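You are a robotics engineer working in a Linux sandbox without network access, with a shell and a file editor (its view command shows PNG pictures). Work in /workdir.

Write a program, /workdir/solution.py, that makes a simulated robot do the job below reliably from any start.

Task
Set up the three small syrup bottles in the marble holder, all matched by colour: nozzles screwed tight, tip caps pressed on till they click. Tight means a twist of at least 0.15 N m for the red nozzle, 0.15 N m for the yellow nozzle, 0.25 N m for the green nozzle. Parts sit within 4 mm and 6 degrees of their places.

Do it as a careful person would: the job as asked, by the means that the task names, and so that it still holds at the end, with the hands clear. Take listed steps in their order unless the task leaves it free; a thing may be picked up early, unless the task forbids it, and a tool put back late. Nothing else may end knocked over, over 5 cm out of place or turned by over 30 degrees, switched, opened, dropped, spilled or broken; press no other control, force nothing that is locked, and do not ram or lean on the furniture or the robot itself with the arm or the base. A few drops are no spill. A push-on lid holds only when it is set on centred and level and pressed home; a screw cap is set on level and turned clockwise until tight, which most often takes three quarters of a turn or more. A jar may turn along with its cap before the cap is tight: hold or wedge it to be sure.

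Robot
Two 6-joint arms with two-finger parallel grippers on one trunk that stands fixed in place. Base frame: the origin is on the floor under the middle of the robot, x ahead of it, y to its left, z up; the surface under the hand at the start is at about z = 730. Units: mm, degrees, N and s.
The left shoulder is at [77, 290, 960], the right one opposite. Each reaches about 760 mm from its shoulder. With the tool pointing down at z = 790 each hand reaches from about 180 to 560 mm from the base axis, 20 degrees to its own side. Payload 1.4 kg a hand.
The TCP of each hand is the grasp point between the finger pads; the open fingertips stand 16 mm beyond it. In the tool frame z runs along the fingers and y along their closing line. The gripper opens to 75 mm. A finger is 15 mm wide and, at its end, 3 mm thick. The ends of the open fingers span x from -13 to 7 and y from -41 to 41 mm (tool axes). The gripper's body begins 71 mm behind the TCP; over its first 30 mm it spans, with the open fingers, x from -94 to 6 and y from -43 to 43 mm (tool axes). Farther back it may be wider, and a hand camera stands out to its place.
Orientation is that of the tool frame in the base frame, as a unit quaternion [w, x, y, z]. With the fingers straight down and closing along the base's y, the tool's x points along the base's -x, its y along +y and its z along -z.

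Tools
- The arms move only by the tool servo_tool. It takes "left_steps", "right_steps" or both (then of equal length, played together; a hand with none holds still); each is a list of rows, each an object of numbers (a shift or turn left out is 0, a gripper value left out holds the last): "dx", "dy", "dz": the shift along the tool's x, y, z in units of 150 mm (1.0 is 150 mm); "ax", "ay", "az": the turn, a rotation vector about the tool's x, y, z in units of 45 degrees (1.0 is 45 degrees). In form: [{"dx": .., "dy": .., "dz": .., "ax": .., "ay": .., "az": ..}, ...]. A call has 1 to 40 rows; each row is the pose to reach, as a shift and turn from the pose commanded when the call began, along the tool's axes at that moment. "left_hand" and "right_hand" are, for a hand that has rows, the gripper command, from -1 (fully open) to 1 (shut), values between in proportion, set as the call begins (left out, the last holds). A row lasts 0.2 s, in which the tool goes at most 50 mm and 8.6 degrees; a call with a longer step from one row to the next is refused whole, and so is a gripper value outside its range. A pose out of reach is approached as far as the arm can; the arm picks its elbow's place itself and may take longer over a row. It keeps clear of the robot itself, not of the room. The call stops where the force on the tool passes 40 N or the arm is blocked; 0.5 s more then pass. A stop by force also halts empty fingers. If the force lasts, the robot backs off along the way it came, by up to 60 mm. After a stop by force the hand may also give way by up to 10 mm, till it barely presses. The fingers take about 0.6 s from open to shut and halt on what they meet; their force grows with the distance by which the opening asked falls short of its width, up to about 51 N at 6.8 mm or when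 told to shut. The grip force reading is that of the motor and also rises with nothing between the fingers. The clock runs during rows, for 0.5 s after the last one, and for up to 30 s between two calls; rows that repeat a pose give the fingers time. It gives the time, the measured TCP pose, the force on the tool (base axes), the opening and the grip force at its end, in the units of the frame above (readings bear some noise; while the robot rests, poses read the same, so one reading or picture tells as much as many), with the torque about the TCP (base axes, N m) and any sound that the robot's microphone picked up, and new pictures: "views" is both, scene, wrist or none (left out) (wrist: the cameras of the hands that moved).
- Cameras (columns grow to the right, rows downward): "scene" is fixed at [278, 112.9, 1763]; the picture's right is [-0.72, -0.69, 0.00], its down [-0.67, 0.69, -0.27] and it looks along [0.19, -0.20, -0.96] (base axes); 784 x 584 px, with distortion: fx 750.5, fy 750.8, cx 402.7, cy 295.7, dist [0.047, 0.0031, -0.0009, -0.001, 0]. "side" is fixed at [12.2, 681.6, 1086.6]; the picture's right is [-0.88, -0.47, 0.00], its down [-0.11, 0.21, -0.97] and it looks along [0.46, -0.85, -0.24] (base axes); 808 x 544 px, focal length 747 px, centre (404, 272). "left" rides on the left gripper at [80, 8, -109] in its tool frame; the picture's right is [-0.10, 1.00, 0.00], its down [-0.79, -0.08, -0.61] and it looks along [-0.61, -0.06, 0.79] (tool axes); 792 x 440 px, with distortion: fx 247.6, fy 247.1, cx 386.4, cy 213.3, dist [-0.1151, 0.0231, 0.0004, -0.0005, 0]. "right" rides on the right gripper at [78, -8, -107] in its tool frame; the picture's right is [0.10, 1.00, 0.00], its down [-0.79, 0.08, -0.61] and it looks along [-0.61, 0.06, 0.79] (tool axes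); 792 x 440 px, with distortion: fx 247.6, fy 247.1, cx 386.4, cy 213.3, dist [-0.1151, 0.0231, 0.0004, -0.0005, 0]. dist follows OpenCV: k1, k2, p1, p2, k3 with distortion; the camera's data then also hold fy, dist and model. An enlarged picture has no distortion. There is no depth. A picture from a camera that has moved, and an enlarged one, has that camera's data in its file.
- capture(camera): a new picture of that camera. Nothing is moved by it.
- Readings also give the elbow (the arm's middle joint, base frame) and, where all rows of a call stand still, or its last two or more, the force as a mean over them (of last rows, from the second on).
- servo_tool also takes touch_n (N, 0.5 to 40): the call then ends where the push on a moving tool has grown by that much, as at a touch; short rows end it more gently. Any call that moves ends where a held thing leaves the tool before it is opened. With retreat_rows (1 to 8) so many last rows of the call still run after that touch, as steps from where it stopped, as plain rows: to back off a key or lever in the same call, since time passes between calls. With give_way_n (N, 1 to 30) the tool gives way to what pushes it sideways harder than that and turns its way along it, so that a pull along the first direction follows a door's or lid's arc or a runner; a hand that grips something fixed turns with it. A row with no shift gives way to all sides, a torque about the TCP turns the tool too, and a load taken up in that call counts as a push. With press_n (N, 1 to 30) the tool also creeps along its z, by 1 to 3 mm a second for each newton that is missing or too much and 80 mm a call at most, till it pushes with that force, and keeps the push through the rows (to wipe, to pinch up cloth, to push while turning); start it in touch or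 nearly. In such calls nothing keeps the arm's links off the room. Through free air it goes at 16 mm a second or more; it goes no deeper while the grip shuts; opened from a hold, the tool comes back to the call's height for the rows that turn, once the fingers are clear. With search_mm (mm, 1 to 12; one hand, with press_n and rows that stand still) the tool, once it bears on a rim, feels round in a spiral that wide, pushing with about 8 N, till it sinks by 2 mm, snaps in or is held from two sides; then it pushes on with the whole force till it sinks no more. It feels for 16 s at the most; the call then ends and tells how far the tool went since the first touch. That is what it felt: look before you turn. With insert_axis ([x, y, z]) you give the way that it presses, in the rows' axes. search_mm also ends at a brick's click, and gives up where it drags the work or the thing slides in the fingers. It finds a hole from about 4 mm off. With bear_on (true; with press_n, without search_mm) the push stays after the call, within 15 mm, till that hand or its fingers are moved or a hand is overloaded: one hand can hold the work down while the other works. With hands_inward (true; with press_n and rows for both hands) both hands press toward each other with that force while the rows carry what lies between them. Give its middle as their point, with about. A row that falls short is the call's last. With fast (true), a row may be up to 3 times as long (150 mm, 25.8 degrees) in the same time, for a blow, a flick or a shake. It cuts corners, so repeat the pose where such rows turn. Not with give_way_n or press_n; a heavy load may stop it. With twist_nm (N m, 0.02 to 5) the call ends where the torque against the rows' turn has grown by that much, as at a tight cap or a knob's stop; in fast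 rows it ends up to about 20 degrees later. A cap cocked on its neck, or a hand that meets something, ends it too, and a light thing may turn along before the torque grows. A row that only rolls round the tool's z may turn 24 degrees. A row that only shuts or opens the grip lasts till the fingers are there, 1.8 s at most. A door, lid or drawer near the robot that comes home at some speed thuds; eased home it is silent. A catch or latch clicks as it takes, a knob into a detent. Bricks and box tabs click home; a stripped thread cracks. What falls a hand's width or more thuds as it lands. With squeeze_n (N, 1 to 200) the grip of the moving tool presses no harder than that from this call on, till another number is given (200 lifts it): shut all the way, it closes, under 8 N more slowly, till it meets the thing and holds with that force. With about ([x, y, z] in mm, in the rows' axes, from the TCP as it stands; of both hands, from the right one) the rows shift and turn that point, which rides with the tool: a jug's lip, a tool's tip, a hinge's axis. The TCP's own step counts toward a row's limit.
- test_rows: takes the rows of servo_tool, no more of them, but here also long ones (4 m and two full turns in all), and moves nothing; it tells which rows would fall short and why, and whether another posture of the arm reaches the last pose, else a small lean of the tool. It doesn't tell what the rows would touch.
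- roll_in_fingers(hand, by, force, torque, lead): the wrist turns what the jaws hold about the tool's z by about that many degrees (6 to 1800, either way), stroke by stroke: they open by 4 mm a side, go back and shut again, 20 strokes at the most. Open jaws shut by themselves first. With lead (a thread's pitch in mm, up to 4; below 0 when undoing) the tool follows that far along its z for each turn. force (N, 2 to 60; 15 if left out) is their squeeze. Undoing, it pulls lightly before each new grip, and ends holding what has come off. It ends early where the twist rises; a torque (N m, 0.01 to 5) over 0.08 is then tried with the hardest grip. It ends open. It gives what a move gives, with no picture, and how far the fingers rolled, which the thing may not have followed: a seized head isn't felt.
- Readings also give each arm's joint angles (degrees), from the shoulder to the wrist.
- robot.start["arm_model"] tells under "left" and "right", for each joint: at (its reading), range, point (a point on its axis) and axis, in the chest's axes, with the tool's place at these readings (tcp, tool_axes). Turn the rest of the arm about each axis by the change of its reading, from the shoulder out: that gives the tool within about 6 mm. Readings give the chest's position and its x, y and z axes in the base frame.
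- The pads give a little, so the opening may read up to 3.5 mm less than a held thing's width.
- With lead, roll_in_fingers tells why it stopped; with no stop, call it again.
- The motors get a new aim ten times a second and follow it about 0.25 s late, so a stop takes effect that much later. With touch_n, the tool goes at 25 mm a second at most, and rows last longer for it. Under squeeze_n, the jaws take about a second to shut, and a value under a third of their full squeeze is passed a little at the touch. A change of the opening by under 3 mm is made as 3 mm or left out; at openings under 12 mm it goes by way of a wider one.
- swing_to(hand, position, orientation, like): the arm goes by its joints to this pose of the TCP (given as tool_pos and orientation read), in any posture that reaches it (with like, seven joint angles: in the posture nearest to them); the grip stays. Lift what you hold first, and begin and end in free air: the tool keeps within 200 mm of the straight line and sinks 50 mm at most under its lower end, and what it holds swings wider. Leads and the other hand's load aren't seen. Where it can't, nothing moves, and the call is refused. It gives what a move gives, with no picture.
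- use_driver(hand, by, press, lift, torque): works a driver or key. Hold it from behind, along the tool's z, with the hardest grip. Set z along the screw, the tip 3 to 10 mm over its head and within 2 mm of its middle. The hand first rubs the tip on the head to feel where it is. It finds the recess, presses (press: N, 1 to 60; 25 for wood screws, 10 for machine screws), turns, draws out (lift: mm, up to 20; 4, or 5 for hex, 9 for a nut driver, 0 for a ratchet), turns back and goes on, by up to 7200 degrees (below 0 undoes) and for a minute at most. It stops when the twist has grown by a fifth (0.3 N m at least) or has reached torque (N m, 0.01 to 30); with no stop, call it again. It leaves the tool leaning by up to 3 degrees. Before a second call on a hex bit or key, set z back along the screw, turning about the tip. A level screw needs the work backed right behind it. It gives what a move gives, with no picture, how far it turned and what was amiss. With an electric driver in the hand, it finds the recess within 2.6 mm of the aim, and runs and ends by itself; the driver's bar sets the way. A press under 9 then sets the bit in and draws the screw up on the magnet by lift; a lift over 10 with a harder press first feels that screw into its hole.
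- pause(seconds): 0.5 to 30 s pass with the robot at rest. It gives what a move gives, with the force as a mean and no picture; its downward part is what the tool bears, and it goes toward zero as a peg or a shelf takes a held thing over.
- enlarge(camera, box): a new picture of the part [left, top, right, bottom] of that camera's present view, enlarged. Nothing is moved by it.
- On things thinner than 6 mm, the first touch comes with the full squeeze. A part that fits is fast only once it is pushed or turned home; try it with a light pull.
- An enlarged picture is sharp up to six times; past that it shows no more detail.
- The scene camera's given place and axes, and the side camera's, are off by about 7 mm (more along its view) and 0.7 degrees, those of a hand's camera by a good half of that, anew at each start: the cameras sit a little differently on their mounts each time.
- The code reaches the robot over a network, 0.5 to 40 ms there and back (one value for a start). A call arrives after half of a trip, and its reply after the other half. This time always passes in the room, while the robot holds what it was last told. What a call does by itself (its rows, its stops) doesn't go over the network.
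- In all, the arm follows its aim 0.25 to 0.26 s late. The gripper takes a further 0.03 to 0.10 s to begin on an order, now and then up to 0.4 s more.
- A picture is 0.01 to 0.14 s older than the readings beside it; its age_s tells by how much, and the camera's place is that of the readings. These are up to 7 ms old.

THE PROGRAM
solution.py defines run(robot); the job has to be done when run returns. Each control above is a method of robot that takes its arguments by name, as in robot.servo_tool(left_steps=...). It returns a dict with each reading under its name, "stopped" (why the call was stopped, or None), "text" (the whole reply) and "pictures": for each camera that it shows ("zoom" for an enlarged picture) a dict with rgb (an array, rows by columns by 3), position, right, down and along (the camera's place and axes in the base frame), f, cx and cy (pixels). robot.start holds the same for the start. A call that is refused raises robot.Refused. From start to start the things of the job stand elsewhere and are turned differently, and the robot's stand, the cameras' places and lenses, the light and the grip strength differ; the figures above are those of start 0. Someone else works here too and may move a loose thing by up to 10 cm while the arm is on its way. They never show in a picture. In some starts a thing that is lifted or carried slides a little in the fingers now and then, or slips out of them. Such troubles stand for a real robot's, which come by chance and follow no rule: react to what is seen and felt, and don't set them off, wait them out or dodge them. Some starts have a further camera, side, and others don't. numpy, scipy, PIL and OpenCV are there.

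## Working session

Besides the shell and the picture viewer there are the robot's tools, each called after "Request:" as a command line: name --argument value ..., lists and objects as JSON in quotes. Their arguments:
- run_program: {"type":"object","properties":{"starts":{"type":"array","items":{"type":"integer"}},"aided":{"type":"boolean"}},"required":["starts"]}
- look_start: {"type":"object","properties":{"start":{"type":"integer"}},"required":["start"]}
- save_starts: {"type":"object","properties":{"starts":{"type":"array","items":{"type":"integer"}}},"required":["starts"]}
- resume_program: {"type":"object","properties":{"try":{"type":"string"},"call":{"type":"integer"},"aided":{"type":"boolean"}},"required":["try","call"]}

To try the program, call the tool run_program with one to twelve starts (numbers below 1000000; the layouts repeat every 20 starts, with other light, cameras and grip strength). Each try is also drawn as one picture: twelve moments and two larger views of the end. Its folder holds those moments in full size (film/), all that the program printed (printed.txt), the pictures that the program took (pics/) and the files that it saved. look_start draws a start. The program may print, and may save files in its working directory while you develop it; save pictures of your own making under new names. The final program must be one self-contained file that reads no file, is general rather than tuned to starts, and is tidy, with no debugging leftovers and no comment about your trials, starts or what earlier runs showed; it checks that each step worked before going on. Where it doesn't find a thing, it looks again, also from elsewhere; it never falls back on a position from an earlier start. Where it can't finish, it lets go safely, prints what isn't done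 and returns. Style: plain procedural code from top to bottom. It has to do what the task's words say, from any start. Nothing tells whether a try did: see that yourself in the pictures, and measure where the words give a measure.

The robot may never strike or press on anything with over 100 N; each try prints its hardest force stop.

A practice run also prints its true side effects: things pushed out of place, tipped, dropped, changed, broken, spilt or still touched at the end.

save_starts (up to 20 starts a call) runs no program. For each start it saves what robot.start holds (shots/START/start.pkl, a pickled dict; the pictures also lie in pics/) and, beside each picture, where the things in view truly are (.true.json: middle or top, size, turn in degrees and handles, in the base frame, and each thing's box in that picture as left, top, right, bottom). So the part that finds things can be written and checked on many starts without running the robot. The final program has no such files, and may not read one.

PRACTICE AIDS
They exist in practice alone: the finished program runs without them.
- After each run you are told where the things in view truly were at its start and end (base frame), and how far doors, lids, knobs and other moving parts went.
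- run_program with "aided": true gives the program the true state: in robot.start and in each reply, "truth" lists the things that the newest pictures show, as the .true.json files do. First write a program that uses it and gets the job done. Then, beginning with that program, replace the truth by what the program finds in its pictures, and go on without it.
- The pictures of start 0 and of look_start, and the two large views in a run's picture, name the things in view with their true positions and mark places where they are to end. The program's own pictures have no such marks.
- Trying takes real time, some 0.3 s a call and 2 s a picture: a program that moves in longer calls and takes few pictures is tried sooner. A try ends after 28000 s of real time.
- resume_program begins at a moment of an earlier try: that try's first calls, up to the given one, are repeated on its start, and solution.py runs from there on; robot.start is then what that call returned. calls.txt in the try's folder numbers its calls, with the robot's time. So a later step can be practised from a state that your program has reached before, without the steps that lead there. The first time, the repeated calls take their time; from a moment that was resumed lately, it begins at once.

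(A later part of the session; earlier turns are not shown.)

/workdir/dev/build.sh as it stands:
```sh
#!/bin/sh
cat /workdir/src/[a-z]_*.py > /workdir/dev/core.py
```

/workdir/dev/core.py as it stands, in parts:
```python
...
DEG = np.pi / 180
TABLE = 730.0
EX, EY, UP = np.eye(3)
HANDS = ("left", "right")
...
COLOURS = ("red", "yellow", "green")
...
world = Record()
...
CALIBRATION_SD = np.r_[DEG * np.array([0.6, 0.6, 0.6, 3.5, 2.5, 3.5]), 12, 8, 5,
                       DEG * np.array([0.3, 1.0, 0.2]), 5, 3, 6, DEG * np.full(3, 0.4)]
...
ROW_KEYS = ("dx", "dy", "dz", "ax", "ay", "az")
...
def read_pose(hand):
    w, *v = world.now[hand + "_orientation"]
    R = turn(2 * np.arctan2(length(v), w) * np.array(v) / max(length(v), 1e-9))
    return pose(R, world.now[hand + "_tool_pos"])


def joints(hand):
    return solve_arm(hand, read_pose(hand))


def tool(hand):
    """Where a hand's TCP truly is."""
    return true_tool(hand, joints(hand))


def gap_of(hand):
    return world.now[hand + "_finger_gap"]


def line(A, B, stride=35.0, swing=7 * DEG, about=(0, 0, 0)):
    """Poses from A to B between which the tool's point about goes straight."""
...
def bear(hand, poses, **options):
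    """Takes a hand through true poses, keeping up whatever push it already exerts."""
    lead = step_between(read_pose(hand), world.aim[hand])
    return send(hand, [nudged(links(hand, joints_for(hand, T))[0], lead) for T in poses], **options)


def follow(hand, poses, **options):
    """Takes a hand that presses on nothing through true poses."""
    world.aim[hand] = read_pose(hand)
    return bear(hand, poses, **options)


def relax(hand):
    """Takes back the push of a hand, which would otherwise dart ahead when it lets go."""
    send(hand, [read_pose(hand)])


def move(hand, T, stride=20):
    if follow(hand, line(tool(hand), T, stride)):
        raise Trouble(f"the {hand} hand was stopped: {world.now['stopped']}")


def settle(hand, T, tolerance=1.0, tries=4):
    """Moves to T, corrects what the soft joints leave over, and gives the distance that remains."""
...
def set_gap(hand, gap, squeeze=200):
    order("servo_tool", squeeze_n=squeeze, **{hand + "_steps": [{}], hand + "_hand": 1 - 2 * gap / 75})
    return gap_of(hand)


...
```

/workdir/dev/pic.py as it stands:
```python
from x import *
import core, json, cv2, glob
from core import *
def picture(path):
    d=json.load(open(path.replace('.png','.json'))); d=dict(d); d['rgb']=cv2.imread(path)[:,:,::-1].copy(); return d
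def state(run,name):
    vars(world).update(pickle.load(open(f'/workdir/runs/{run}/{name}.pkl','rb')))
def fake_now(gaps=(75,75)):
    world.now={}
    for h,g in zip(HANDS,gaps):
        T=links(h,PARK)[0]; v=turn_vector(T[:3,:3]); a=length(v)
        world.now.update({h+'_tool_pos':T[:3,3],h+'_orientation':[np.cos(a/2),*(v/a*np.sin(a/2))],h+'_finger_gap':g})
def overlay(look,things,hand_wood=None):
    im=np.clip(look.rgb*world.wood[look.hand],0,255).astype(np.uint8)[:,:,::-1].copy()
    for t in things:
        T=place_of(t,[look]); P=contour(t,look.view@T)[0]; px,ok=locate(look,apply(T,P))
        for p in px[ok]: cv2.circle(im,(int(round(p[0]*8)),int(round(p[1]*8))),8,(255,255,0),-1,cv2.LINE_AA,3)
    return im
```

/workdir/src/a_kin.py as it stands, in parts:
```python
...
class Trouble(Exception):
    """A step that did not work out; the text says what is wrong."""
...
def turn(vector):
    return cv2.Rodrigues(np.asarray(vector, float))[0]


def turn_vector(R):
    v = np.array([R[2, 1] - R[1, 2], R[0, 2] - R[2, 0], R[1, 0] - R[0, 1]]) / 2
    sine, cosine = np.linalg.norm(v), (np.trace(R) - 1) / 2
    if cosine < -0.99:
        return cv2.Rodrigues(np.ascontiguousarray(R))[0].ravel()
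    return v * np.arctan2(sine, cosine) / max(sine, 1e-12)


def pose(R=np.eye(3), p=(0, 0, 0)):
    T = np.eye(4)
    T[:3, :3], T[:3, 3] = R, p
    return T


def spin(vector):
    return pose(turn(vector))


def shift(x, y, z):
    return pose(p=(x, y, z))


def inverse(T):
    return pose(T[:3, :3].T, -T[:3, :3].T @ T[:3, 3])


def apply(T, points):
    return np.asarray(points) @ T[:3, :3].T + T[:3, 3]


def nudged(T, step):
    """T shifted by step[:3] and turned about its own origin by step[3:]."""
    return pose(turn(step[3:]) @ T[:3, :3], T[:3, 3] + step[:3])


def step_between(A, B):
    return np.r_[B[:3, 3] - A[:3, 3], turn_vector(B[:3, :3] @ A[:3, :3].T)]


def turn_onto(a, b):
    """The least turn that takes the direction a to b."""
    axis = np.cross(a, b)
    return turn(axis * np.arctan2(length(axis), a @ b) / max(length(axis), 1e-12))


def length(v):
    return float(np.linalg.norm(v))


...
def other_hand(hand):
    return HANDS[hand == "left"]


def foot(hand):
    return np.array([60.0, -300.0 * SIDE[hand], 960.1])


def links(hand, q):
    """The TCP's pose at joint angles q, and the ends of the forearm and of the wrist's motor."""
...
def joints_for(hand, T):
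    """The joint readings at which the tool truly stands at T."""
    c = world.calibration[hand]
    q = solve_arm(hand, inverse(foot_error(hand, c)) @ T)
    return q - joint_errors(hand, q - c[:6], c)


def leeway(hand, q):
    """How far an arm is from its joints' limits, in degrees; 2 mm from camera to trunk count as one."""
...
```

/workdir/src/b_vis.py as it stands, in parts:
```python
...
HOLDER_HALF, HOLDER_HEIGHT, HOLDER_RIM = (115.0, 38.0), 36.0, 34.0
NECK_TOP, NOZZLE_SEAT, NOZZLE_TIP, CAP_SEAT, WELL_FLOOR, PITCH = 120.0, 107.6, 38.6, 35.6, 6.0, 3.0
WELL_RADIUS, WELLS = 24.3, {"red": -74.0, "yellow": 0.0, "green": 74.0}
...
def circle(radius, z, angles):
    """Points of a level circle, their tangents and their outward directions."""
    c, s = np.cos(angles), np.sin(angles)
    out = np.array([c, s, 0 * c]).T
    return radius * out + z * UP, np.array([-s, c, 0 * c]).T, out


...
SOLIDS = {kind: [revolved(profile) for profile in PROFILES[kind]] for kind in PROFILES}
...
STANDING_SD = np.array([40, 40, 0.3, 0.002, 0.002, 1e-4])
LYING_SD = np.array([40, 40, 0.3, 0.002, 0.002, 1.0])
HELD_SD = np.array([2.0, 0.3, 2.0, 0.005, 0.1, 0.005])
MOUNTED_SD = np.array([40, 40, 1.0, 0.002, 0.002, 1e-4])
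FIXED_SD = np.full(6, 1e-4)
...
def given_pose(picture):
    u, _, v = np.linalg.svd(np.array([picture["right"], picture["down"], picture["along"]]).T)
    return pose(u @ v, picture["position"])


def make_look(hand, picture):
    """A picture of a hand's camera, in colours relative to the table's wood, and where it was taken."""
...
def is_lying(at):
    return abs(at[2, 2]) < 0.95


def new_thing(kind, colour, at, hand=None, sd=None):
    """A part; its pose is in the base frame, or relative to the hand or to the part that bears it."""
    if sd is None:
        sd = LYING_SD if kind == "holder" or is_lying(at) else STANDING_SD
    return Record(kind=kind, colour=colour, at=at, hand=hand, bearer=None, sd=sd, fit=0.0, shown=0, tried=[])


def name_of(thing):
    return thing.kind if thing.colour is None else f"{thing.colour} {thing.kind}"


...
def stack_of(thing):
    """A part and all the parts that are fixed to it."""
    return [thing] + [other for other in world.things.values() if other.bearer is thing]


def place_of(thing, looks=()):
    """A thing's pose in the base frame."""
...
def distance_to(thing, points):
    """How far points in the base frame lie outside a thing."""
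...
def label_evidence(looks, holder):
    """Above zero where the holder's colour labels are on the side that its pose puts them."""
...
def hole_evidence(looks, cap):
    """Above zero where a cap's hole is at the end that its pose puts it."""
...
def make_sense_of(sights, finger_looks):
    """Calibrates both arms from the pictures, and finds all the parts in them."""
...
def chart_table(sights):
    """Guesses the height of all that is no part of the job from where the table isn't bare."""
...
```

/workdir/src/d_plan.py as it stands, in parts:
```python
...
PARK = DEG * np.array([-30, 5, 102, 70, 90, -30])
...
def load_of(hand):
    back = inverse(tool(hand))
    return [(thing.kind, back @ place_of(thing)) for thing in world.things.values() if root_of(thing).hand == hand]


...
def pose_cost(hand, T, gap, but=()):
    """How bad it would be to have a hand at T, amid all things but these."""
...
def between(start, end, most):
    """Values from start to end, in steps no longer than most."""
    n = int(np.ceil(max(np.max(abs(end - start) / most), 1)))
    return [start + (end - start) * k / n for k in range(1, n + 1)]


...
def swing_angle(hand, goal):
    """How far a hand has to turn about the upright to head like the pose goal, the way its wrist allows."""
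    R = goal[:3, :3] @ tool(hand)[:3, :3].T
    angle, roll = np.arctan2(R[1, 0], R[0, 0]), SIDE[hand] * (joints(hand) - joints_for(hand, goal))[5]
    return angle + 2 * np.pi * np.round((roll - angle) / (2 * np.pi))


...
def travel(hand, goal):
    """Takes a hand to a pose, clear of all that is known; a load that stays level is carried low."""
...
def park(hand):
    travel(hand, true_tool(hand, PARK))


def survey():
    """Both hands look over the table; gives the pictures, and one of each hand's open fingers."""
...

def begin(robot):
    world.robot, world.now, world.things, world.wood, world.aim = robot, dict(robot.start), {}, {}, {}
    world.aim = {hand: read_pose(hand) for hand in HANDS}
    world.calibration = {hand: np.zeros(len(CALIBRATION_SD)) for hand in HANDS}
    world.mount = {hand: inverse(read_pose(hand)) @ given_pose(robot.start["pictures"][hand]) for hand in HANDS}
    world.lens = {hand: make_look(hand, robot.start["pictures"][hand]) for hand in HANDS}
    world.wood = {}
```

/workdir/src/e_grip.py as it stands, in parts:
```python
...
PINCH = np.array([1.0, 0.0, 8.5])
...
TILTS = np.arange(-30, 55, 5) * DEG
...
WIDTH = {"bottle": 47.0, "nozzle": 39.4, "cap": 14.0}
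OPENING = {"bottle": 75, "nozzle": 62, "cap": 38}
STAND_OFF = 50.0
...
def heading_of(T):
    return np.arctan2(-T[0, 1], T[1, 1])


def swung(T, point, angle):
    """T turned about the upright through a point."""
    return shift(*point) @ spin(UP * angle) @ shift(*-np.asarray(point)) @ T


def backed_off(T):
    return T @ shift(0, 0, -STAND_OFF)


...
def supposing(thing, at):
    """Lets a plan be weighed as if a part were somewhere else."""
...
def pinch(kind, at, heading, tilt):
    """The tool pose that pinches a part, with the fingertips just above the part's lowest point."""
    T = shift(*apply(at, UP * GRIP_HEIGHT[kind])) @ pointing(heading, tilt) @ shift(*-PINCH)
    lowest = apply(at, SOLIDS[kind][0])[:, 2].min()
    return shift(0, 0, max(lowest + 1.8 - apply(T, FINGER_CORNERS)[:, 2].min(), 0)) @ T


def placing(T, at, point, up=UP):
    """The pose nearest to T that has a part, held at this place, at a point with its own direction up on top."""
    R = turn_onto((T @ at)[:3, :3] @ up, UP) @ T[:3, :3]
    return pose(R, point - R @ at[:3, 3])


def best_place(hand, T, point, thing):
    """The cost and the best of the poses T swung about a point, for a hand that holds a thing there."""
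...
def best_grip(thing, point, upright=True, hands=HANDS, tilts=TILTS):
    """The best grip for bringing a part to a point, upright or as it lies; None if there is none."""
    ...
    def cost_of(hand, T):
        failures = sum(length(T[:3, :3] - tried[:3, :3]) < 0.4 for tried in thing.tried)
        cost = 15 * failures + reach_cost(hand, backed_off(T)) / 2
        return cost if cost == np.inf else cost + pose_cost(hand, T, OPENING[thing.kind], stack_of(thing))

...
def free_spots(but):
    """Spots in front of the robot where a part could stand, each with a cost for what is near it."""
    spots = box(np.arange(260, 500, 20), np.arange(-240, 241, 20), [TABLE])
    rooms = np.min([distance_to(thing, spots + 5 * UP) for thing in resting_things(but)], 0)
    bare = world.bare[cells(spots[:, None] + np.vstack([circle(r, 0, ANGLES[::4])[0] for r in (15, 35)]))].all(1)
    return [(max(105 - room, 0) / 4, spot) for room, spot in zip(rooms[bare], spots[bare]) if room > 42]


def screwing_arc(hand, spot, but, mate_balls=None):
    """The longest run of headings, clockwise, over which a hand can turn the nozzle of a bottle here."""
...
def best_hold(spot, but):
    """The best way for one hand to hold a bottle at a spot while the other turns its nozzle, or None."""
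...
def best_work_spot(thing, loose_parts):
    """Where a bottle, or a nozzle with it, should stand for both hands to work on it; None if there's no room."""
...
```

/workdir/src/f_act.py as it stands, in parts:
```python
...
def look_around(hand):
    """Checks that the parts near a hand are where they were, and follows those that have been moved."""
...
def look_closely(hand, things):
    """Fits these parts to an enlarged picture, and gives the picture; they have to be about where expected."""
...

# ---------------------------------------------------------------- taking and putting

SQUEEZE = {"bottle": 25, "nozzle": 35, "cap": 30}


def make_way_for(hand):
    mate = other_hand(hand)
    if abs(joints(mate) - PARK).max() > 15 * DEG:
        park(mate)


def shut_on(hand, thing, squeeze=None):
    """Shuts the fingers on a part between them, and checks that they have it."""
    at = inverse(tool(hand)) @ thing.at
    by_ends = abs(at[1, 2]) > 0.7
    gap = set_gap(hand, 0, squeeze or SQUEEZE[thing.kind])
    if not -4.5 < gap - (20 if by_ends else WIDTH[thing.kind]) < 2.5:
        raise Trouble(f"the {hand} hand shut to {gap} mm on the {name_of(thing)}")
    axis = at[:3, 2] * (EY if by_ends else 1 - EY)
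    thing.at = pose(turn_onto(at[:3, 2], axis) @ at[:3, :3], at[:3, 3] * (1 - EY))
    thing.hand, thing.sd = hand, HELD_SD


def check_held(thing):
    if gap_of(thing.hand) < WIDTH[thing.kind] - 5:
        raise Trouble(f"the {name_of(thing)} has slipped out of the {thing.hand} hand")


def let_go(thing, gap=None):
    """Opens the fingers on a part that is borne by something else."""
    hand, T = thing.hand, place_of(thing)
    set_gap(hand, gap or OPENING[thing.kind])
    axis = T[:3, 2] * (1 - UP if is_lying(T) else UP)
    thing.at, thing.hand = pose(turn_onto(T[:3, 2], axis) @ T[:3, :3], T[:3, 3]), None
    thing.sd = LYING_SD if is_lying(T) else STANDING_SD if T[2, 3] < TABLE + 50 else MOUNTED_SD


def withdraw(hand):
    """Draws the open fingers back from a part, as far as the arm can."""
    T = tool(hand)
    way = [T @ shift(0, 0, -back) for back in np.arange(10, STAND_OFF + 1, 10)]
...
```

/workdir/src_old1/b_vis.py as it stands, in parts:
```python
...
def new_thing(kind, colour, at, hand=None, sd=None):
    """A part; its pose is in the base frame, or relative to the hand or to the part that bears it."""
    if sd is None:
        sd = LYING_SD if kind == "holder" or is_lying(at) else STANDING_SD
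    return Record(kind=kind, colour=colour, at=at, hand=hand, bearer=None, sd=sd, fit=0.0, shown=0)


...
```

```bash
cd /workdir; python - <<'E'
def sub(path, old, new, count=1):
    s=open(path).read(); assert old in s, (path, old[:60]); open(path,'w').write(s.replace(old,new,count))
def between_(path, a, b, new):
    s=open(path).read(); i=s.index(a); j=s.index(b,i) if b else len(s); open(path,'w').write(s[:i]+new+s[j:])
sub('src/b_vis.py','sd=sd, fit=0.0, shown=0, tried=[])','sd=sd, fit=0.0, shown=0)')
sub('src/e_grip.py','''        failures = sum(length(T[:3, :3] - tried[:3, :3]) < 0.4 for tried in thing.tried)
''','''        failures = sum(length(step_between(T, bad) * np.repeat((1, 80), 3)) < 25 for bad in world.bad_grips)
''')
between_('src/f_act.py','# ---------------------------------------------------------------- taking',None,'''# ---------------------------------------------------------------- taking and putting

SQUEEZE = {"bottle": 35, "nozzle": 40, "cap": 35}


def height_of(thing):
    return place_of(thing)[2, 3] - TABLE


def make_way_for(hand):
    mate = other_hand(hand)
    if abs(joints(mate) - PARK).max() > 15 * DEG:
        park(mate)


def shut_on(hand, thing, squeeze=None):
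    """Shuts the fingers on a part between them, and checks that they have it."""
    at = inverse(tool(hand)) @ thing.at
    by_ends = abs(at[1, 2]) > 0.7
    gap = set_gap(hand, 0, squeeze or SQUEEZE[thing.kind])
    if not -4.5 < gap - (20 if by_ends else WIDTH[thing.kind]) < 2.5:
        raise Trouble(f"the {hand} hand shut to {gap} mm on the {name_of(thing)}")
    axis = at[:3, 2] * (EY if by_ends else 1 - EY)
    thing.origin, thing.at = thing.at, pose(turn_onto(at[:3, 2], axis) @ at[:3, :3], at[:3, 3] * (1 - EY))
    thing.hand, thing.sd, thing.gap = hand, HELD_SD, gap


def is_held(thing):
    return abs(gap_of(thing.hand) - thing.gap) < 3


def check_held(thing):
    if not is_held(thing):
        raise Trouble(f"the {name_of(thing)} has slipped out of the {thing.hand} hand")


def let_go(thing, gap=None):
    """Opens the fingers on a part that is borne by something else."""
    hand, T = thing.hand, place_of(thing)
    relax(hand)
    set_gap(hand, gap or OPENING[thing.kind])
    axis = T[:3, 2] * (1 - UP if is_lying(T) else UP)
    thing.at, thing.hand = pose(turn_onto(T[:3, 2], axis) @ T[:3, :3], T[:3, 3]), None
    thing.sd = LYING_SD if is_lying(T) else STANDING_SD if T[2, 3] < TABLE + 50 else MOUNTED_SD


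def withdraw(hand):
    """Draws the open fingers back from a part, as far as the arm can."""
    T = tool(hand)
    way = [T @ shift(0, 0, -back) for back in np.arange(10, STAND_OFF + 1, 10)]
    way = list(takewhile(lambda step: leeway(hand, joints_for(hand, step)) > 1, way))
    if way:
        move(hand, way[-1])


def take(thing, point, upright=True, hands=HANDS, tilts=TILTS):
    """Picks a part up with a grip that can bring it to a point; gives False if there is none."""
    for _ in range(5):
        grip = best_grip(thing, point, upright, hands, tilts)
        if grip is None:
            return False
        hand, planned, world.last_grip = grip.hand, thing.at.copy(), grip.pose
        make_way_for(hand)
        set_gap(hand, OPENING[thing.kind])
        travel(hand, backed_off(grip.pose))
        look_around(hand)
        if length((thing.at - planned)[:3, 3]) > 12 or thing.at[:3, 2] @ planned[:3, 2] < 0.9:
            continue
        look = look_closely(hand, [thing])
        turned = (thing.at @ inverse(planned))[:3, :3] if is_lying(planned) else np.eye(3)
        if thing.kind == "cap" and hole_evidence([look], thing) < 0:
            thing.at = thing.at @ spin(EY * np.pi)
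            if upright:
                continue
        T = pinch(thing.kind, thing.at, heading_of(pose(turned) @ grip.pose), grip.tilt)
        if pose_cost(hand, T, OPENING[thing.kind], stack_of(thing)) == np.inf:
            continue
        move(hand, T @ shift(0, 0, -14))
        if settle(hand, T, 1.2, 3) > 4.5:
            raise Trouble(f"the {hand} hand doesn't get round the {name_of(thing)}")
        shut_on(hand, thing)
        move(hand, shift(0, 0, 10) @ tool(hand))
        check_held(thing)
        return True
    raise Trouble(f"the {name_of(thing)} keeps changing its place")


def bring(thing, point, rise, up=UP):
    """Carries a held part till it is some way above a point, coming from the best side."""
    hand = thing.hand
    cost, T = best_place(hand, placing(tool(hand), thing.at, point, up), point, thing)
    if cost == np.inf:
        raise Trouble(f"the {hand} hand can't bring the {name_of(thing)} to its place")
    travel(hand, shift(0, 0, rise) @ T)
    check_held(thing)


def put_down(thing, spot):
    """Sets a held part on a spot of the table, the same side up as it was taken."""
    hand, up, point = thing.hand, thing.origin[2, :3], np.r_[spot[:2], thing.origin[2, 3]]
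    bring(thing, point, 10, up)
    T = placing(tool(hand), thing.at, point + 5 * UP, up)
    settle(hand, T, 1.5, 2)
    move(hand, shift(0, 0, -8) @ T, 4)
    let_go(thing)
    thing.at[2, 3] = point[2]
    withdraw(hand)


def move_over(thing, spot):
    if not take(thing, np.r_[spot[:2], thing.at[2, 3]], upright=False):
        raise Trouble(f"the {name_of(thing)} is out of reach")
    put_down(thing, spot)


def handier_spot(thing, point, hands, tilts):
    """A spot to which a part can be moved, and from which it can go on upright to a point."""
    options = [(cost + min(abs(length((spot - foot(hand))[:2]) - 370) for hand in hands) / 8
                + length(spot - thing.at[:3, 3]) / 40, spot) for cost, spot in free_spots([thing])]
    best_cost, best, tried = np.inf, None, []
    for cost, spot in sorted(options, key=lambda option: option[0]):
        if len(tried) < 8 and cost + 40 < best_cost and all(length(spot - other) > 45 for other in tried):
            tried.append(spot)
            first = best_grip(thing, np.r_[spot[:2], thing.at[2, 3]], upright=False)
            with supposing(thing, first.result if first else thing.at):
                second = first and best_grip(thing, point, True, hands, tilts)
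            if second and cost + first.cost + second.cost < best_cost:
                best_cost, best = cost + first.cost + second.cost, spot
    if best is None:
        raise Trouble(f"the {name_of(thing)} can't be taken the right way round")
    return best


def fetch(thing, point, hands=HANDS, tilts=TILTS):
    """Picks a part up so that it can stand at a point; if need be, it is first moved to a handier spot."""
    for _ in range(3):
        if take(thing, point, True, hands, tilts):
            return thing.hand
        move_over(thing, handier_spot(thing, point, hands, tilts))
    raise Trouble(f"the {name_of(thing)} can't be taken the right way round")


def line_up(thing, mouth, point):
    """Brings a held part's mouth, a point on its axis, as near to a point as the soft joints allow."""
    hand, at = thing.hand, thing.at @ shift(0, 0, mouth)
    for _ in range(9):
        T, wanted = tool(hand), placing(tool(hand), at, point)
        error = point - (T @ at)[:3, 3]
        if length(step_between(T, wanted)[3:]) > 0.9 * DEG:
            move(hand, wanted)
        elif length(error[:2]) > 0.6 or abs(error[2]) > 1.5:
            move(hand, shift(*error) @ T)
        else:
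            break


''')
between_('src/d_plan.py','def begin',None,'''def begin(robot):
    world.robot, world.now, world.things = robot, dict(robot.start), {}
    world.setbacks, world.bad_grips, world.last_grip, world.tight = 0, [], np.eye(4), set()
    world.aim = {hand: read_pose(hand) for hand in HANDS}
    world.calibration = {hand: np.zeros(len(CALIBRATION_SD)) for hand in HANDS}
    world.mount = {hand: inverse(read_pose(hand)) @ given_pose(robot.start["pictures"][hand]) for hand in HANDS}
    world.wood = {}
    world.lens = {hand: make_look(hand, robot.start["pictures"][hand]) for hand in HANDS}
    world.wood = {}


''')
E
cat > src/g_job.py <<'E'
# ---------------------------------------------------------------- the nozzle

TIGHTENING_TORQUE = 0.46


def stand_for_work(thing, loose_parts):
    """Sees to it that a bottle, or a nozzle with it, stands where both hands can work on it."""
    spot = best_work_spot(thing, loose_parts)
    if spot is None:
        raise Trouble(f"there is no room to work on the {thing.colour} bottle")
    if length((spot - thing.at[:3, 3])[:2]) > 5:
        move_over(thing, spot)


def screw_path(nozzle, angle, push, step=8 * DEG, wobble=0.0):
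    """Tool poses that turn a held nozzle clockwise and push it down by some mm."""
    point = place_of(nozzle)[:3, 3]
    T = placing(tool(nozzle.hand), nozzle.at, point)
    return [shift(*wobble * np.sin(np.pi * a / angle) * (turn(UP * 4 * np.pi * a / angle) @ EX)
                  - UP * (push + PITCH * a / (2 * np.pi))) @ swung(T, point, -a) for a in between(0, angle, step)]


def turn_left_to(hand, heading):
    """How far a hand can still turn clockwise before it has this heading."""
    return -swing_angle(hand, swung(tool(hand), tool(hand)[:3, 3], heading - heading_of(tool(hand))))


def set_nozzle_on(nozzle, bottle, cap):
    """Takes a nozzle to its bottle, and turns it on the rim till it drops onto the thread."""
    stand_for_work(bottle, [nozzle, cap])
    spot = bottle.at[:3, 3].copy()
    arcs = {hand: screwing_arc(hand, spot, [nozzle, bottle]) for hand in HANDS}
    hands = [hand for hand in HANDS if len(arcs[hand]) >= min(10, max(map(len, arcs.values())))]
    hand = fetch(nozzle, spot + UP * NOZZLE_SEAT, hands, [0])
    above = bottle.at[:3, 3] + UP * (NECK_TOP + 9)
    if length((above - spot)[:2]) > 15 or not arcs[hand]:
        raise Trouble(f"the {name_of(bottle)} has been moved")
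    T = placing(tool(hand), nozzle.at, above)
    travel(hand, swung(T, above, arcs[hand][0] - heading_of(T)))
    check_held(nozzle)
    look_around(hand)
    if length(bottle.at[:2, 3] - above[:2]) > 15:
        raise Trouble(f"the {name_of(bottle)} has been moved")
    for _ in range(4):
        look_closely(hand, [nozzle, bottle])
        for rise in (5, 1.5):
            line_up(nozzle, 0, bottle.at[:3, 3] + UP * (NECK_TOP + rise))
        start = tool(hand)
        move(hand, shift(0, 0, -9) @ start)
        for angle, step, wobble in ((25 * DEG, 8 * DEG, 0), (60 * DEG, 4 * DEG, 2.8)):
            bear(hand, screw_path(nozzle, angle, 5, step, wobble))
            note('turned', hand, nozzle)
            check_held(nozzle)
            if height_of(nozzle) < NECK_TOP - 4.5:
                bottle.bearer, bottle.at, bottle.sd = nozzle, shift(0, 0, -NOZZLE_SEAT - 3), FIXED_SD
                nozzle.origin = place_of(nozzle)
                relax(hand)
                follow(hand, screw_path(nozzle, max(turn_left_to(hand, arcs[hand][-1]), 10 * DEG), 15))
                note('ran', hand, nozzle)
                let_go(nozzle, 56)
                return withdraw(hand)
        relax(hand)
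        move(hand, shift(0, 0, 10) @ tool(hand))
        move(hand, shift(0, 0, 8) @ start)
        check_held(nozzle)
    raise Trouble(f"the {name_of(nozzle)} doesn't go onto its bottle")


def steady(nozzle, cap):
    """One hand takes hold of a nozzle's bottle from the side; gives the plan of that hold."""
    for _ in range(3):
        spot = np.r_[nozzle.at[:2, 3], TABLE]
        hold = best_hold(spot, stack_of(nozzle))
        if hold is None:
            stand_for_work(nozzle, [cap])
            continue
        make_way_for(hold.hand)
        set_gap(hold.hand, OPENING["bottle"])
        travel(hold.hand, hold.pose @ shift(0, 0, -40))
        look_around(hold.hand)
        if length(nozzle.at[:2, 3] - spot[:2]) < 15:
            look_closely(hold.hand, [nozzle])
            settle(hold.hand, shift(*nozzle.at[:2, 3] - spot[:2], 0) @ hold.pose, 1.2)
            if abs(set_gap(hold.hand, 0) - WIDTH["bottle"]) > 5:
                break
            follow(hold.hand, [shift(0, 0, -2.5) @ tool(hold.hand)])
            return hold
    raise Trouble(f"the {nozzle.colour} bottle can't be held")


def grip_again(hand, nozzle, heading):
    """Takes a new hold of a nozzle on its bottle, the open fingers being round it or just above."""
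    start, goal = (pinch("nozzle", nozzle.at, h, 0) for h in (heading_of(tool(hand)), heading))
    follow(hand, [swung(start, nozzle.at[:3, 3], a) for a in between(0, swing_angle(hand, goal), 8 * DEG)])
    look_closely(hand, [nozzle])
    settle(hand, pinch("nozzle", nozzle.at, heading, 0), 2, 2)
    shut_on(hand, nozzle, 200)


def twist_on(hand):
    """The clockwise twist between the hands, as both of them feel it."""
    return (world.now[hand + "_ft_torque"][2] - world.now[other_hand(hand) + "_ft_torque"][2]) / 2


def tightening_stroke(nozzle, heading):
    """Turns briskly till the nozzle resists, then step by step; tells whether it has become tight."""
    hand, at_rest = nozzle.hand, twist_on(nozzle.hand)
    stopped = follow(hand, screw_path(nozzle, turn_left_to(hand, heading), 2, 5 * DEG), twist_nm=0.15)
    note('stroke', hand, nozzle)
    left = turn_left_to(hand, heading)
    for T in screw_path(nozzle, left + 3 * DEG, 1, 2.5 * DEG) if stopped and left > 0 else ():
        send(hand, [links(hand, joints_for(hand, T))[0]] * 2)
        note('step %.2f' % (twist_on(hand) - at_rest), hand, nozzle)
        if twist_on(hand) - at_rest > TIGHTENING_TORQUE:
            return True
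    return False


def tighten(nozzle, bottle, cap):
    """One hand holds the bottle while the other turns its nozzle till it is tight."""
    hold = steady(nozzle, cap)
    hand, tight = other_hand(hold.hand), False
    set_gap(hand, 54)
    travel(hand, shift(0, 0, 25) @ pinch("nozzle", nozzle.at, hold.arc[0], 0))
    look_closely(hand, [nozzle])
    for _ in range(22):
        grip_again(hand, nozzle, hold.arc[0])
        tight = tightening_stroke(nozzle, hold.arc[-1])
        let_go(nozzle, 54)
        if tight or gap_of(hold.hand) < WIDTH["bottle"] - 5:
            break
    if not tight or height_of(nozzle) > NOZZLE_SEAT + 7:
        raise Trouble(f"the {name_of(nozzle)} doesn't get tight")
    world.tight.add(nozzle.colour)
    nozzle.at[2, 3], bottle.at = TABLE + NOZZLE_SEAT, shift(0, 0, -NOZZLE_SEAT)
    withdraw(hand)
    park(hand)
    relax(hold.hand)
    set_gap(hold.hand, OPENING["bottle"])
    withdraw(hold.hand)


# ---------------------------------------------------------------- the cap, and the holder

CAP_TILTS = TILTS[TILTS > -12 * DEG]


def press_cap_on(nozzle, bottle, cap):
    hand = fetch(cap, nozzle.at[:3, 3] + UP * CAP_SEAT, tilts=CAP_TILTS)
    for _ in range(3):
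        seat = nozzle.at[:3, 3] + UP * CAP_SEAT
        bring(cap, seat, 24)
        look_around(hand)
        if length(nozzle.at[:2, 3] - seat[:2]) < 12:
            break
    for _ in range(4):
        look = look_closely(hand, [cap, nozzle])
        hole_evidence([look], cap)
        tip = nozzle.at[:3, 3] + UP * NOZZLE_TIP
        for rise in (6, 2.5):
            line_up(cap, -10, tip + UP * rise)
        note('cap lined', hand, cap)
        move(hand, shift(0, 0, -12) @ tool(hand))
        note('cap lowered', hand, cap)
        if height_of(cap) - height_of(nozzle) - 10 < NOZZLE_TIP - 4:
            break
        relax(hand)
        move(hand, shift(0, 0, 10) @ tool(hand))
    for k in range(12):
        bear(hand, [shift(0, 0, -4) @ tool(hand)] * 2)
        note('press', hand, cap)
        if 'click' in world.now['text'] or world.now[hand + '_wrist_force'][2] > 30:
            break
    let_go(cap, 30)
    cap.bearer, cap.at, cap.sd = nozzle, shift(0, 0, CAP_SEAT), FIXED_SD
    withdraw(hand)


def well_of(colour):
    return apply(world.things["holder", None].at, EX * WELLS[colour])


def seat_bottle(nozzle, bottle, cap):
    holder = world.things["holder", None]
    if not take(nozzle, well_of(nozzle.colour) + UP * (WELL_FLOOR + NOZZLE_SEAT)):
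        raise Trouble(f"the {nozzle.colour} well is out of reach")
    hand = nozzle.hand
    for _ in range(4):
        well = well_of(nozzle.colour)
        bring(nozzle, well + UP * (WELL_FLOOR + NOZZLE_SEAT), HOLDER_HEIGHT - WELL_FLOOR + 12)
        look_around(hand)
        if length(well_of(nozzle.colour) - well) < 10:
            break
    for _ in range(4):
        look_closely(hand, [nozzle, bottle, holder])
        for rise in (7, 3):
            line_up(nozzle, -NOZZLE_SEAT, well_of(nozzle.colour) + UP * (HOLDER_HEIGHT + rise))
        note('over well', hand, bottle)
        move(hand, shift(0, 0, -18) @ tool(hand), 5)
        note('in well', hand, bottle)
        if height_of(bottle) < HOLDER_RIM - 4:
            break
        relax(hand)
        move(hand, shift(0, 0, 12) @ tool(hand))
    bear(hand, line(tool(hand), shift(0, 0, -4 - height_of(bottle)) @ tool(hand), 6))
    note('on floor', hand, bottle)
    let_go(nozzle, 56)
    withdraw(hand)


def find_everything():
    sights, finger_looks = survey()
    make_sense_of(sights, finger_looks)
    holder = world.things["holder", None]
    if label_evidence(sights, holder) < 0:
        holder.at = holder.at @ spin(UP * np.pi)
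    chart_table(sights)


def parts_of(colour):
    return [world.things[kind, colour] for kind in ("nozzle", "bottle", "cap")]


def note(*a):
    pass
E
cat > dev/mock.py <<'E'
"""Kinematic dry run of the planning chain: python mock.py pkl..."""
from pic import *
import traceback
W=world
def fake_order(control,**k):
    assert control=='servo_tool',control
    dt=0.5
    for h in HANDS:
        if h+'_steps' in k:
            rows=k[h+'_steps']; dt+=0.2*len(rows); r=rows[-1]; v=np.array([r.get(a,0) for a in ROW_KEYS])
            T=read_pose(h)@nudged(np.eye(4),np.r_[v[:3]*150,v[3:]*45*DEG]); setpose(h,T)
            if leeway(h,joints(h))<-0.5: print('    !! leeway',h,leeway(h,joints(h)),joints(h)/DEG)
        if h+'_hand' in k:
            g=(1-k[h+'_hand'])*37.5; dt+=0.8
            if g<1:
                T=tool(h); near=min([t for t in W.things.values() if t.kind!='holder'],key=lambda t:distance_to(t,apply(T,[PINCH]))[0])
                g=(20 if abs(T[:3,1]@place_of(near)[:3,2])>0.7 else WIDTH[near.kind])-1
            W.now[h+'_finger_gap']=g
    W.now['t']+=dt; W.now['text']='click'; W.now['stopped']=None
    return W.now
def setpose(h,T):
    v=turn_vector(T[:3,:3]); a=length(v); W.now.update({h+'_tool_pos':T[:3,3],h+'_orientation':[np.cos(a/2),*(v/a*np.sin(a/2))]})
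def stroke(nozzle,heading):
    follow(nozzle.hand,screw_path(nozzle,turn_left_to(nozzle.hand,heading),0,5*DEG)); nozzle.at=inverse(tool(nozzle.hand))@shift(*place_of(nozzle)[:2,3],TABLE+108); return True
core.order=fake_order; core.look_around=lambda *a:None; core.look_closely=lambda *a:None; core.hole_evidence=lambda *a:1; core.tightening_stroke=stroke
plain_send=core.send
def send(hand,aims,**o):
    s=plain_send(hand,aims,**o); held=[t for t in W.things.values() if t.hand==hand]
    for t in held:   # things rest on what is under them
        low=min(height_of(p)-(7 if p.kind=='cap' else 0) for p in stack_of(t))
        if low<0: setpose(hand,shift(0,0,-low)@read_pose(hand)); W.aim[hand]=read_pose(hand)
    return s
core.send=send
log=[]
def spy(name,fmt):
    f=getattr(core,name)
    def g(*a,**k):
        r=f(*a,**k); s=fmt(a,r)
        if s: log.append(s)
        return r
    setattr(core,name,g)
spy('move_over',lambda a,r:'MOVE %s->(%d,%d)'%(a[0].kind,*a[1][:2]))
spy('steady',lambda a,r:'hold %s arc%d c%.0f'%(r.hand[0],len(r.arc),r.cost))
spy('take',lambda a,r:r and '%s:%s t%.0f'%(a[0].kind[0].upper(),a[0].hand[0],np.arcsin(tool(a[0].hand)[2,0]*-1)/DEG))
plain_way=core.best_way
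def best_way(hand,ways,room):
    way=plain_way(hand,ways,room); L=load_of(hand)
    if room==14: log.append('h%.0f'%max(min(apply(T@at,SOLIDS[k][0])[:,2].min() for k,at in L)-TABLE for T in way))
    return way
core.best_way=best_way
def load(path):
    d=pickle.load(open(path,'rb'))
    if isinstance(d,tuple): W.calibration,W.things,W.chart,W.bare=d
    else: vars(W).update(d)
    fake_now(); W.now.update(t=0,text='',left_ft_torque=[0]*3,right_ft_torque=[0]*3,left_wrist_force=[0]*3,right_wrist_force=[0]*3)
    W.aim={h:read_pose(h) for h in HANDS}; W.setbacks,W.bad_grips,W.tight=0,[],set()
if __name__=='__main__':
  flip=int(sys.argv[1])
  for path in sys.argv[2:]:
    load(path); print('==',path,'holder',W.things['holder',None].at[:2,3].round(),'%.0f'%(np.arctan2(*W.things['holder',None].at[1::-1,0])/DEG),flush=True)
    for c in COLOURS:
        cap=W.things['cap',c]
        if flip and is_lying(cap.at): cap.at=cap.at@spin(EY*np.pi)
    for col in sorted(COLOURS,key=lambda c:-well_of(c)[0]):
        log.clear(); t0=time.process_time(); r0=W.now['t']
        try:
            for step in (core.set_nozzle_on,core.tighten,core.press_cap_on,core.seat_bottle): step(*parts_of(col))
        except Trouble as e:
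            print('  ',col,' '.join(log),'TROUBLE',step.__name__,e,flush=True); break
        print('  ',col,' '.join(log),'| cpu %.0f robot %.0f'%(time.process_time()-t0,W.now['t']-r0),flush=True)
E
sh dev/build.sh; cd dev; (timeout 550 python mock.py 0 w0.pkl w1.pkl w2.pkl w3.pkl w4.pkl w5.pkl > m1.txt 2>&1 &  timeout 550 python mock.py 0 w6.pkl w7.pkl w12.pkl w13.pkl w17.pkl w18.pkl > m2.txt 2>&1; wait); cat m1.txt m2.txt
```

```text
== w0.pkl holder [517.  57.] 32
   green B:l t-0 h11 MOVE bottle->(360,0) N:r t0 h132 hold r arc6 c25 C:r t-5 N:l t25 h49 | cpu 16 robot 179
   yellow B:l t-0 h11 MOVE bottle->(340,40) N:r t0 h132 hold l arc6 c26 C:r t-0 h9 MOVE cap->(380,-120) C:r t-5 N:l t-10 h48 | cpu 14 robot 206
   red B:l t-0 h11 MOVE bottle->(320,-100) N:r t-0 h132 hold r arc5 c20 C:r t25 N:r t-10 h48 | cpu 12 robot 161
== w1.pkl holder [549. -48.] 93
   red B:l t-0 h10 MOVE bottle->(380,0) N:r t0 h131 hold l arc6 c16 C:r t-5 N:r t-15 h47 | cpu 5 robot 167
   yellow B:l t-0 h11 MOVE bottle->(380,0) N:r t-0 h132 hold l arc6 c16 C:r t-5 N:r t-25 h47 | cpu 7 robot 174
   green B:l t-0 h10 MOVE bottle->(380,0) N:r t0 h131 hold l arc6 c16 C:r t0 h157 N:l t25 h47 | cpu 6 robot 183
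== w2.pkl holder [558.   1.] 95
   red B:l t0 h10 MOVE bottle->(380,0) N:r t-0 h131 hold l arc6 c15 C:r t-5 N:r t25 h48 | cpu 5 robot 165
   yellow B:l t0 h10 MOVE bottle->(380,0) N:r t-0 h131 hold l arc6 c15 C:r t25 h88 MOVE cap->(400,160) C:l t25 N:r t30 h48 | cpu 8 robot 219
   green B:l t-15 h10 MOVE bottle->(380,0) N:r t-0 h131 hold l arc6 c15 C:r t25 N:l t25 h48 | cpu 5 robot 184
== w3.pkl holder [603.  67.] 91
   red B:l t-0 h10 MOVE bottle->(360,0) N:r t0 h131 hold r arc5 c21 C:r t-10 N:l t40 h48 | cpu 9 robot 159
   yellow B:l t-0 h10 MOVE bottle->(360,0) N:l t0 h131 hold r arc5 c21 C:r t25 h9 MOVE cap->(400,-160) C:r t-5 N:l t30 h48 | cpu 9 robot 186
   green B:l t-0 h10 MOVE bottle->(380,20) N:l t0 h131 hold l arc5 c18 TROUBLE press_cap_on the green cap can't be taken the right way round
== w4.pkl holder [629.  52.] 71
   green B:l t30 h24 MOVE bottle->(460,-140) N:r t-0 h130 hold l arc6 c29 C:r t45 h47 MOVE cap->(440,240) C:l t-0 N:l t40 h47 | cpu 13 robot 206
   yellow B:l t-0 h9 MOVE bottle->(380,20) N:l t0 h130 hold l arc6 c15 C:r t50 h9 MOVE cap->(400,-180) C:r t-5 N:l t40 h47 | cpu 14 robot 189
   red B:l t-0 h10 MOVE bottle->(420,60) N:r t35 h55 MOVE nozzle->(420,200) N:l t-0 h131 hold r arc6 c18 C:r t-0 N:l t40 h48 | cpu 20 robot 199
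== w5.pkl holder [638.   1.] 75
   green B:l t-10 TROUBLE set_nozzle_on no free way for the left hand
== w6.pkl holder [514.   8.] 170
   red B:l t-0 h10 MOVE bottle->(420,140) N:r t0 h50 MOVE nozzle->(300,120) N:l t0 h131 hold r arc6 c20 C:r t0 N:l t35 h48 | cpu 16 robot 197
   yellow B:l t-0 h10 MOVE bottle->(420,140) N:l t-0 h131 hold r arc6 c20 C:r t0 N:l t-15 h48 | cpu 14 robot 162
   green B:l t-5 h47 MOVE bottle->(400,-100) N:r t0 h131 hold l arc6 c17 C:r t25 h9 MOVE cap->(420,-240) C:r t-10 N:r t15 h48 | cpu 9 robot 201
== w7.pkl holder [539.  41.] 7
   green B:l t0 h10 MOVE bottle->(340,-60) N:r t0 h131 hold r arc5 c21 C:r t45 h47 MOVE cap->(480,200) C:l t-5 N:l t40 h48 | cpu 9 robot 201
   yellow B:l t0 h18 MOVE bottle->(340,-60) N:r t0 h131 hold r arc5 c21 C:r t45 h47 MOVE cap->(460,240) C:l t-5 N:l t25 h48 | cpu 11 robot 199
   red B:l t0 h10 MOVE bottle->(340,-60) N:r t0 h131 hold r arc5 c21 C:r t-5 N:l t-5 h48 | cpu 6 robot 171
== w12.pkl holder [557. 156.] -1
   green B:l t-25 TROUBLE set_nozzle_on no free way for the left hand
== w13.pkl holder [633. -67.] 92
   red B:l t0 h11 MOVE bottle->(380,-20) N:r t0 h132 hold r arc6 c14 C:r t-5 N:r t35 h48 | cpu 12 robot 158
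   yellow B:l t0 h10 MOVE bottle->(380,-20) N:r t0 h131 hold r arc6 c14 C:r t25 N:r t40 h49 | cpu 13 robot 170
   green B:l t-10 h10 MOVE bottle->(380,0) N:r t-0 h131 hold r arc6 c16 C:r t30 h8 MOVE cap->(420,-220) C:r t-5 N:l t45 h48 | cpu 14 robot 202
== w17.pkl holder [496. 107.] 158
   red B:l t-0 h10 MOVE bottle->(380,20) N:r t0 h24 MOVE nozzle->(300,-40) N:l t0 h131 hold l arc5 c16 C:r t-5 N:l t-20 h48 | cpu 12 robot 197
   yellow B:l t-0 h31 MOVE bottle->(380,20) N:l t-0 h131 hold l arc5 c16 C:r t45 h12 MOVE cap->(400,-160) C:r t-5 N:l t-0 h48 | cpu 16 robot 191
   green B:l t-0 h47 MOVE bottle->(380,0) N:r t30 h9 MOVE nozzle->(400,-160) N:r t0 h131 hold l arc6 c16 C:r t30 h9 MOVE cap->(400,-160) C:r t-5 N:l t-0 h48 | cpu 10 robot 225
== w18.pkl holder [617. 182.] 90
   red B:l t0 h11 MOVE bottle->(300,-60) N:r t0 h132 hold r arc6 c28 C:r t0 h9 MOVE cap->(360,120) C:l t30 N:l t35 h48 | cpu 16 robot 187
   yellow B:l t0 h10 MOVE bottle->(320,-100) N:r t-0 h131 hold r arc5 c21 C:l t40 N:l t30 h131 | cpu 9 robot 168
   green B:l t-0 h10 MOVE bottle->(380,0) N:r t0 h131 hold r arc6 c18 C:r t40 h125 MOVE cap->(400,160) C:l t-5 N:l t30 h48 | cpu 13 robot 205
```

```bash
cd /workdir/dev; cat > plan_view.py <<'E'
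from mock import *
def view(extra=(),sc=0.9):
    H=W.chart; im=np.dstack([255-np.clip(H*0.6,0,200)]*3).astype(np.uint8)
    im=cv2.resize(im,None,fx=5*sc,fy=5*sc,interpolation=cv2.INTER_NEAREST)
    px=lambda p:(int((p[1]+652)*sc),int((p[0]-118)*sc))
    for t in W.things.values():
        col={'red':(0,0,220),'green':(0,160,0),'yellow':(0,190,220),None:(200,100,0)}[t.colour]
        P=apply(place_of(t),SOLIDS[t.kind][0]); cv2.polylines(im,[cv2.convexHull(np.array([px(p) for p in P]))],True,col,2 if t.kind=='bottle' else 1)
        if t.kind=='holder':
            for c in COLOURS: cv2.circle(im,px(well_of(c)),6,{'red':(0,0,220),'green':(0,160,0),'yellow':(0,190,220)}[c],-1)
    for p in extra: cv2.circle(im,px(p),1,(255,0,255),-1)
    return im[::-1,::-1][int(70*sc):int(720*sc),int(170*sc):int(1130*sc)]
if __name__=='__main__':
    ims=[]
    for p in sys.argv[1:]: load(p); ims.append(cv2.putText(view(sc=0.62).copy(),p[-22:],(5,20),0,0.6,(255,0,0),2))
    while len(ims)%2: ims.append(ims[0]*0)
    cv2.imwrite('v.png',np.vstack([np.hstack(ims[i:i+2]) for i in range(0,len(ims),2)]))
E
timeout 100 python plan_view.py w3.pkl w5.pkl w12.pkl w4.pkl w18.pkl ../runs/014_start1/c0.pkl
```

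```text
(no output)
```

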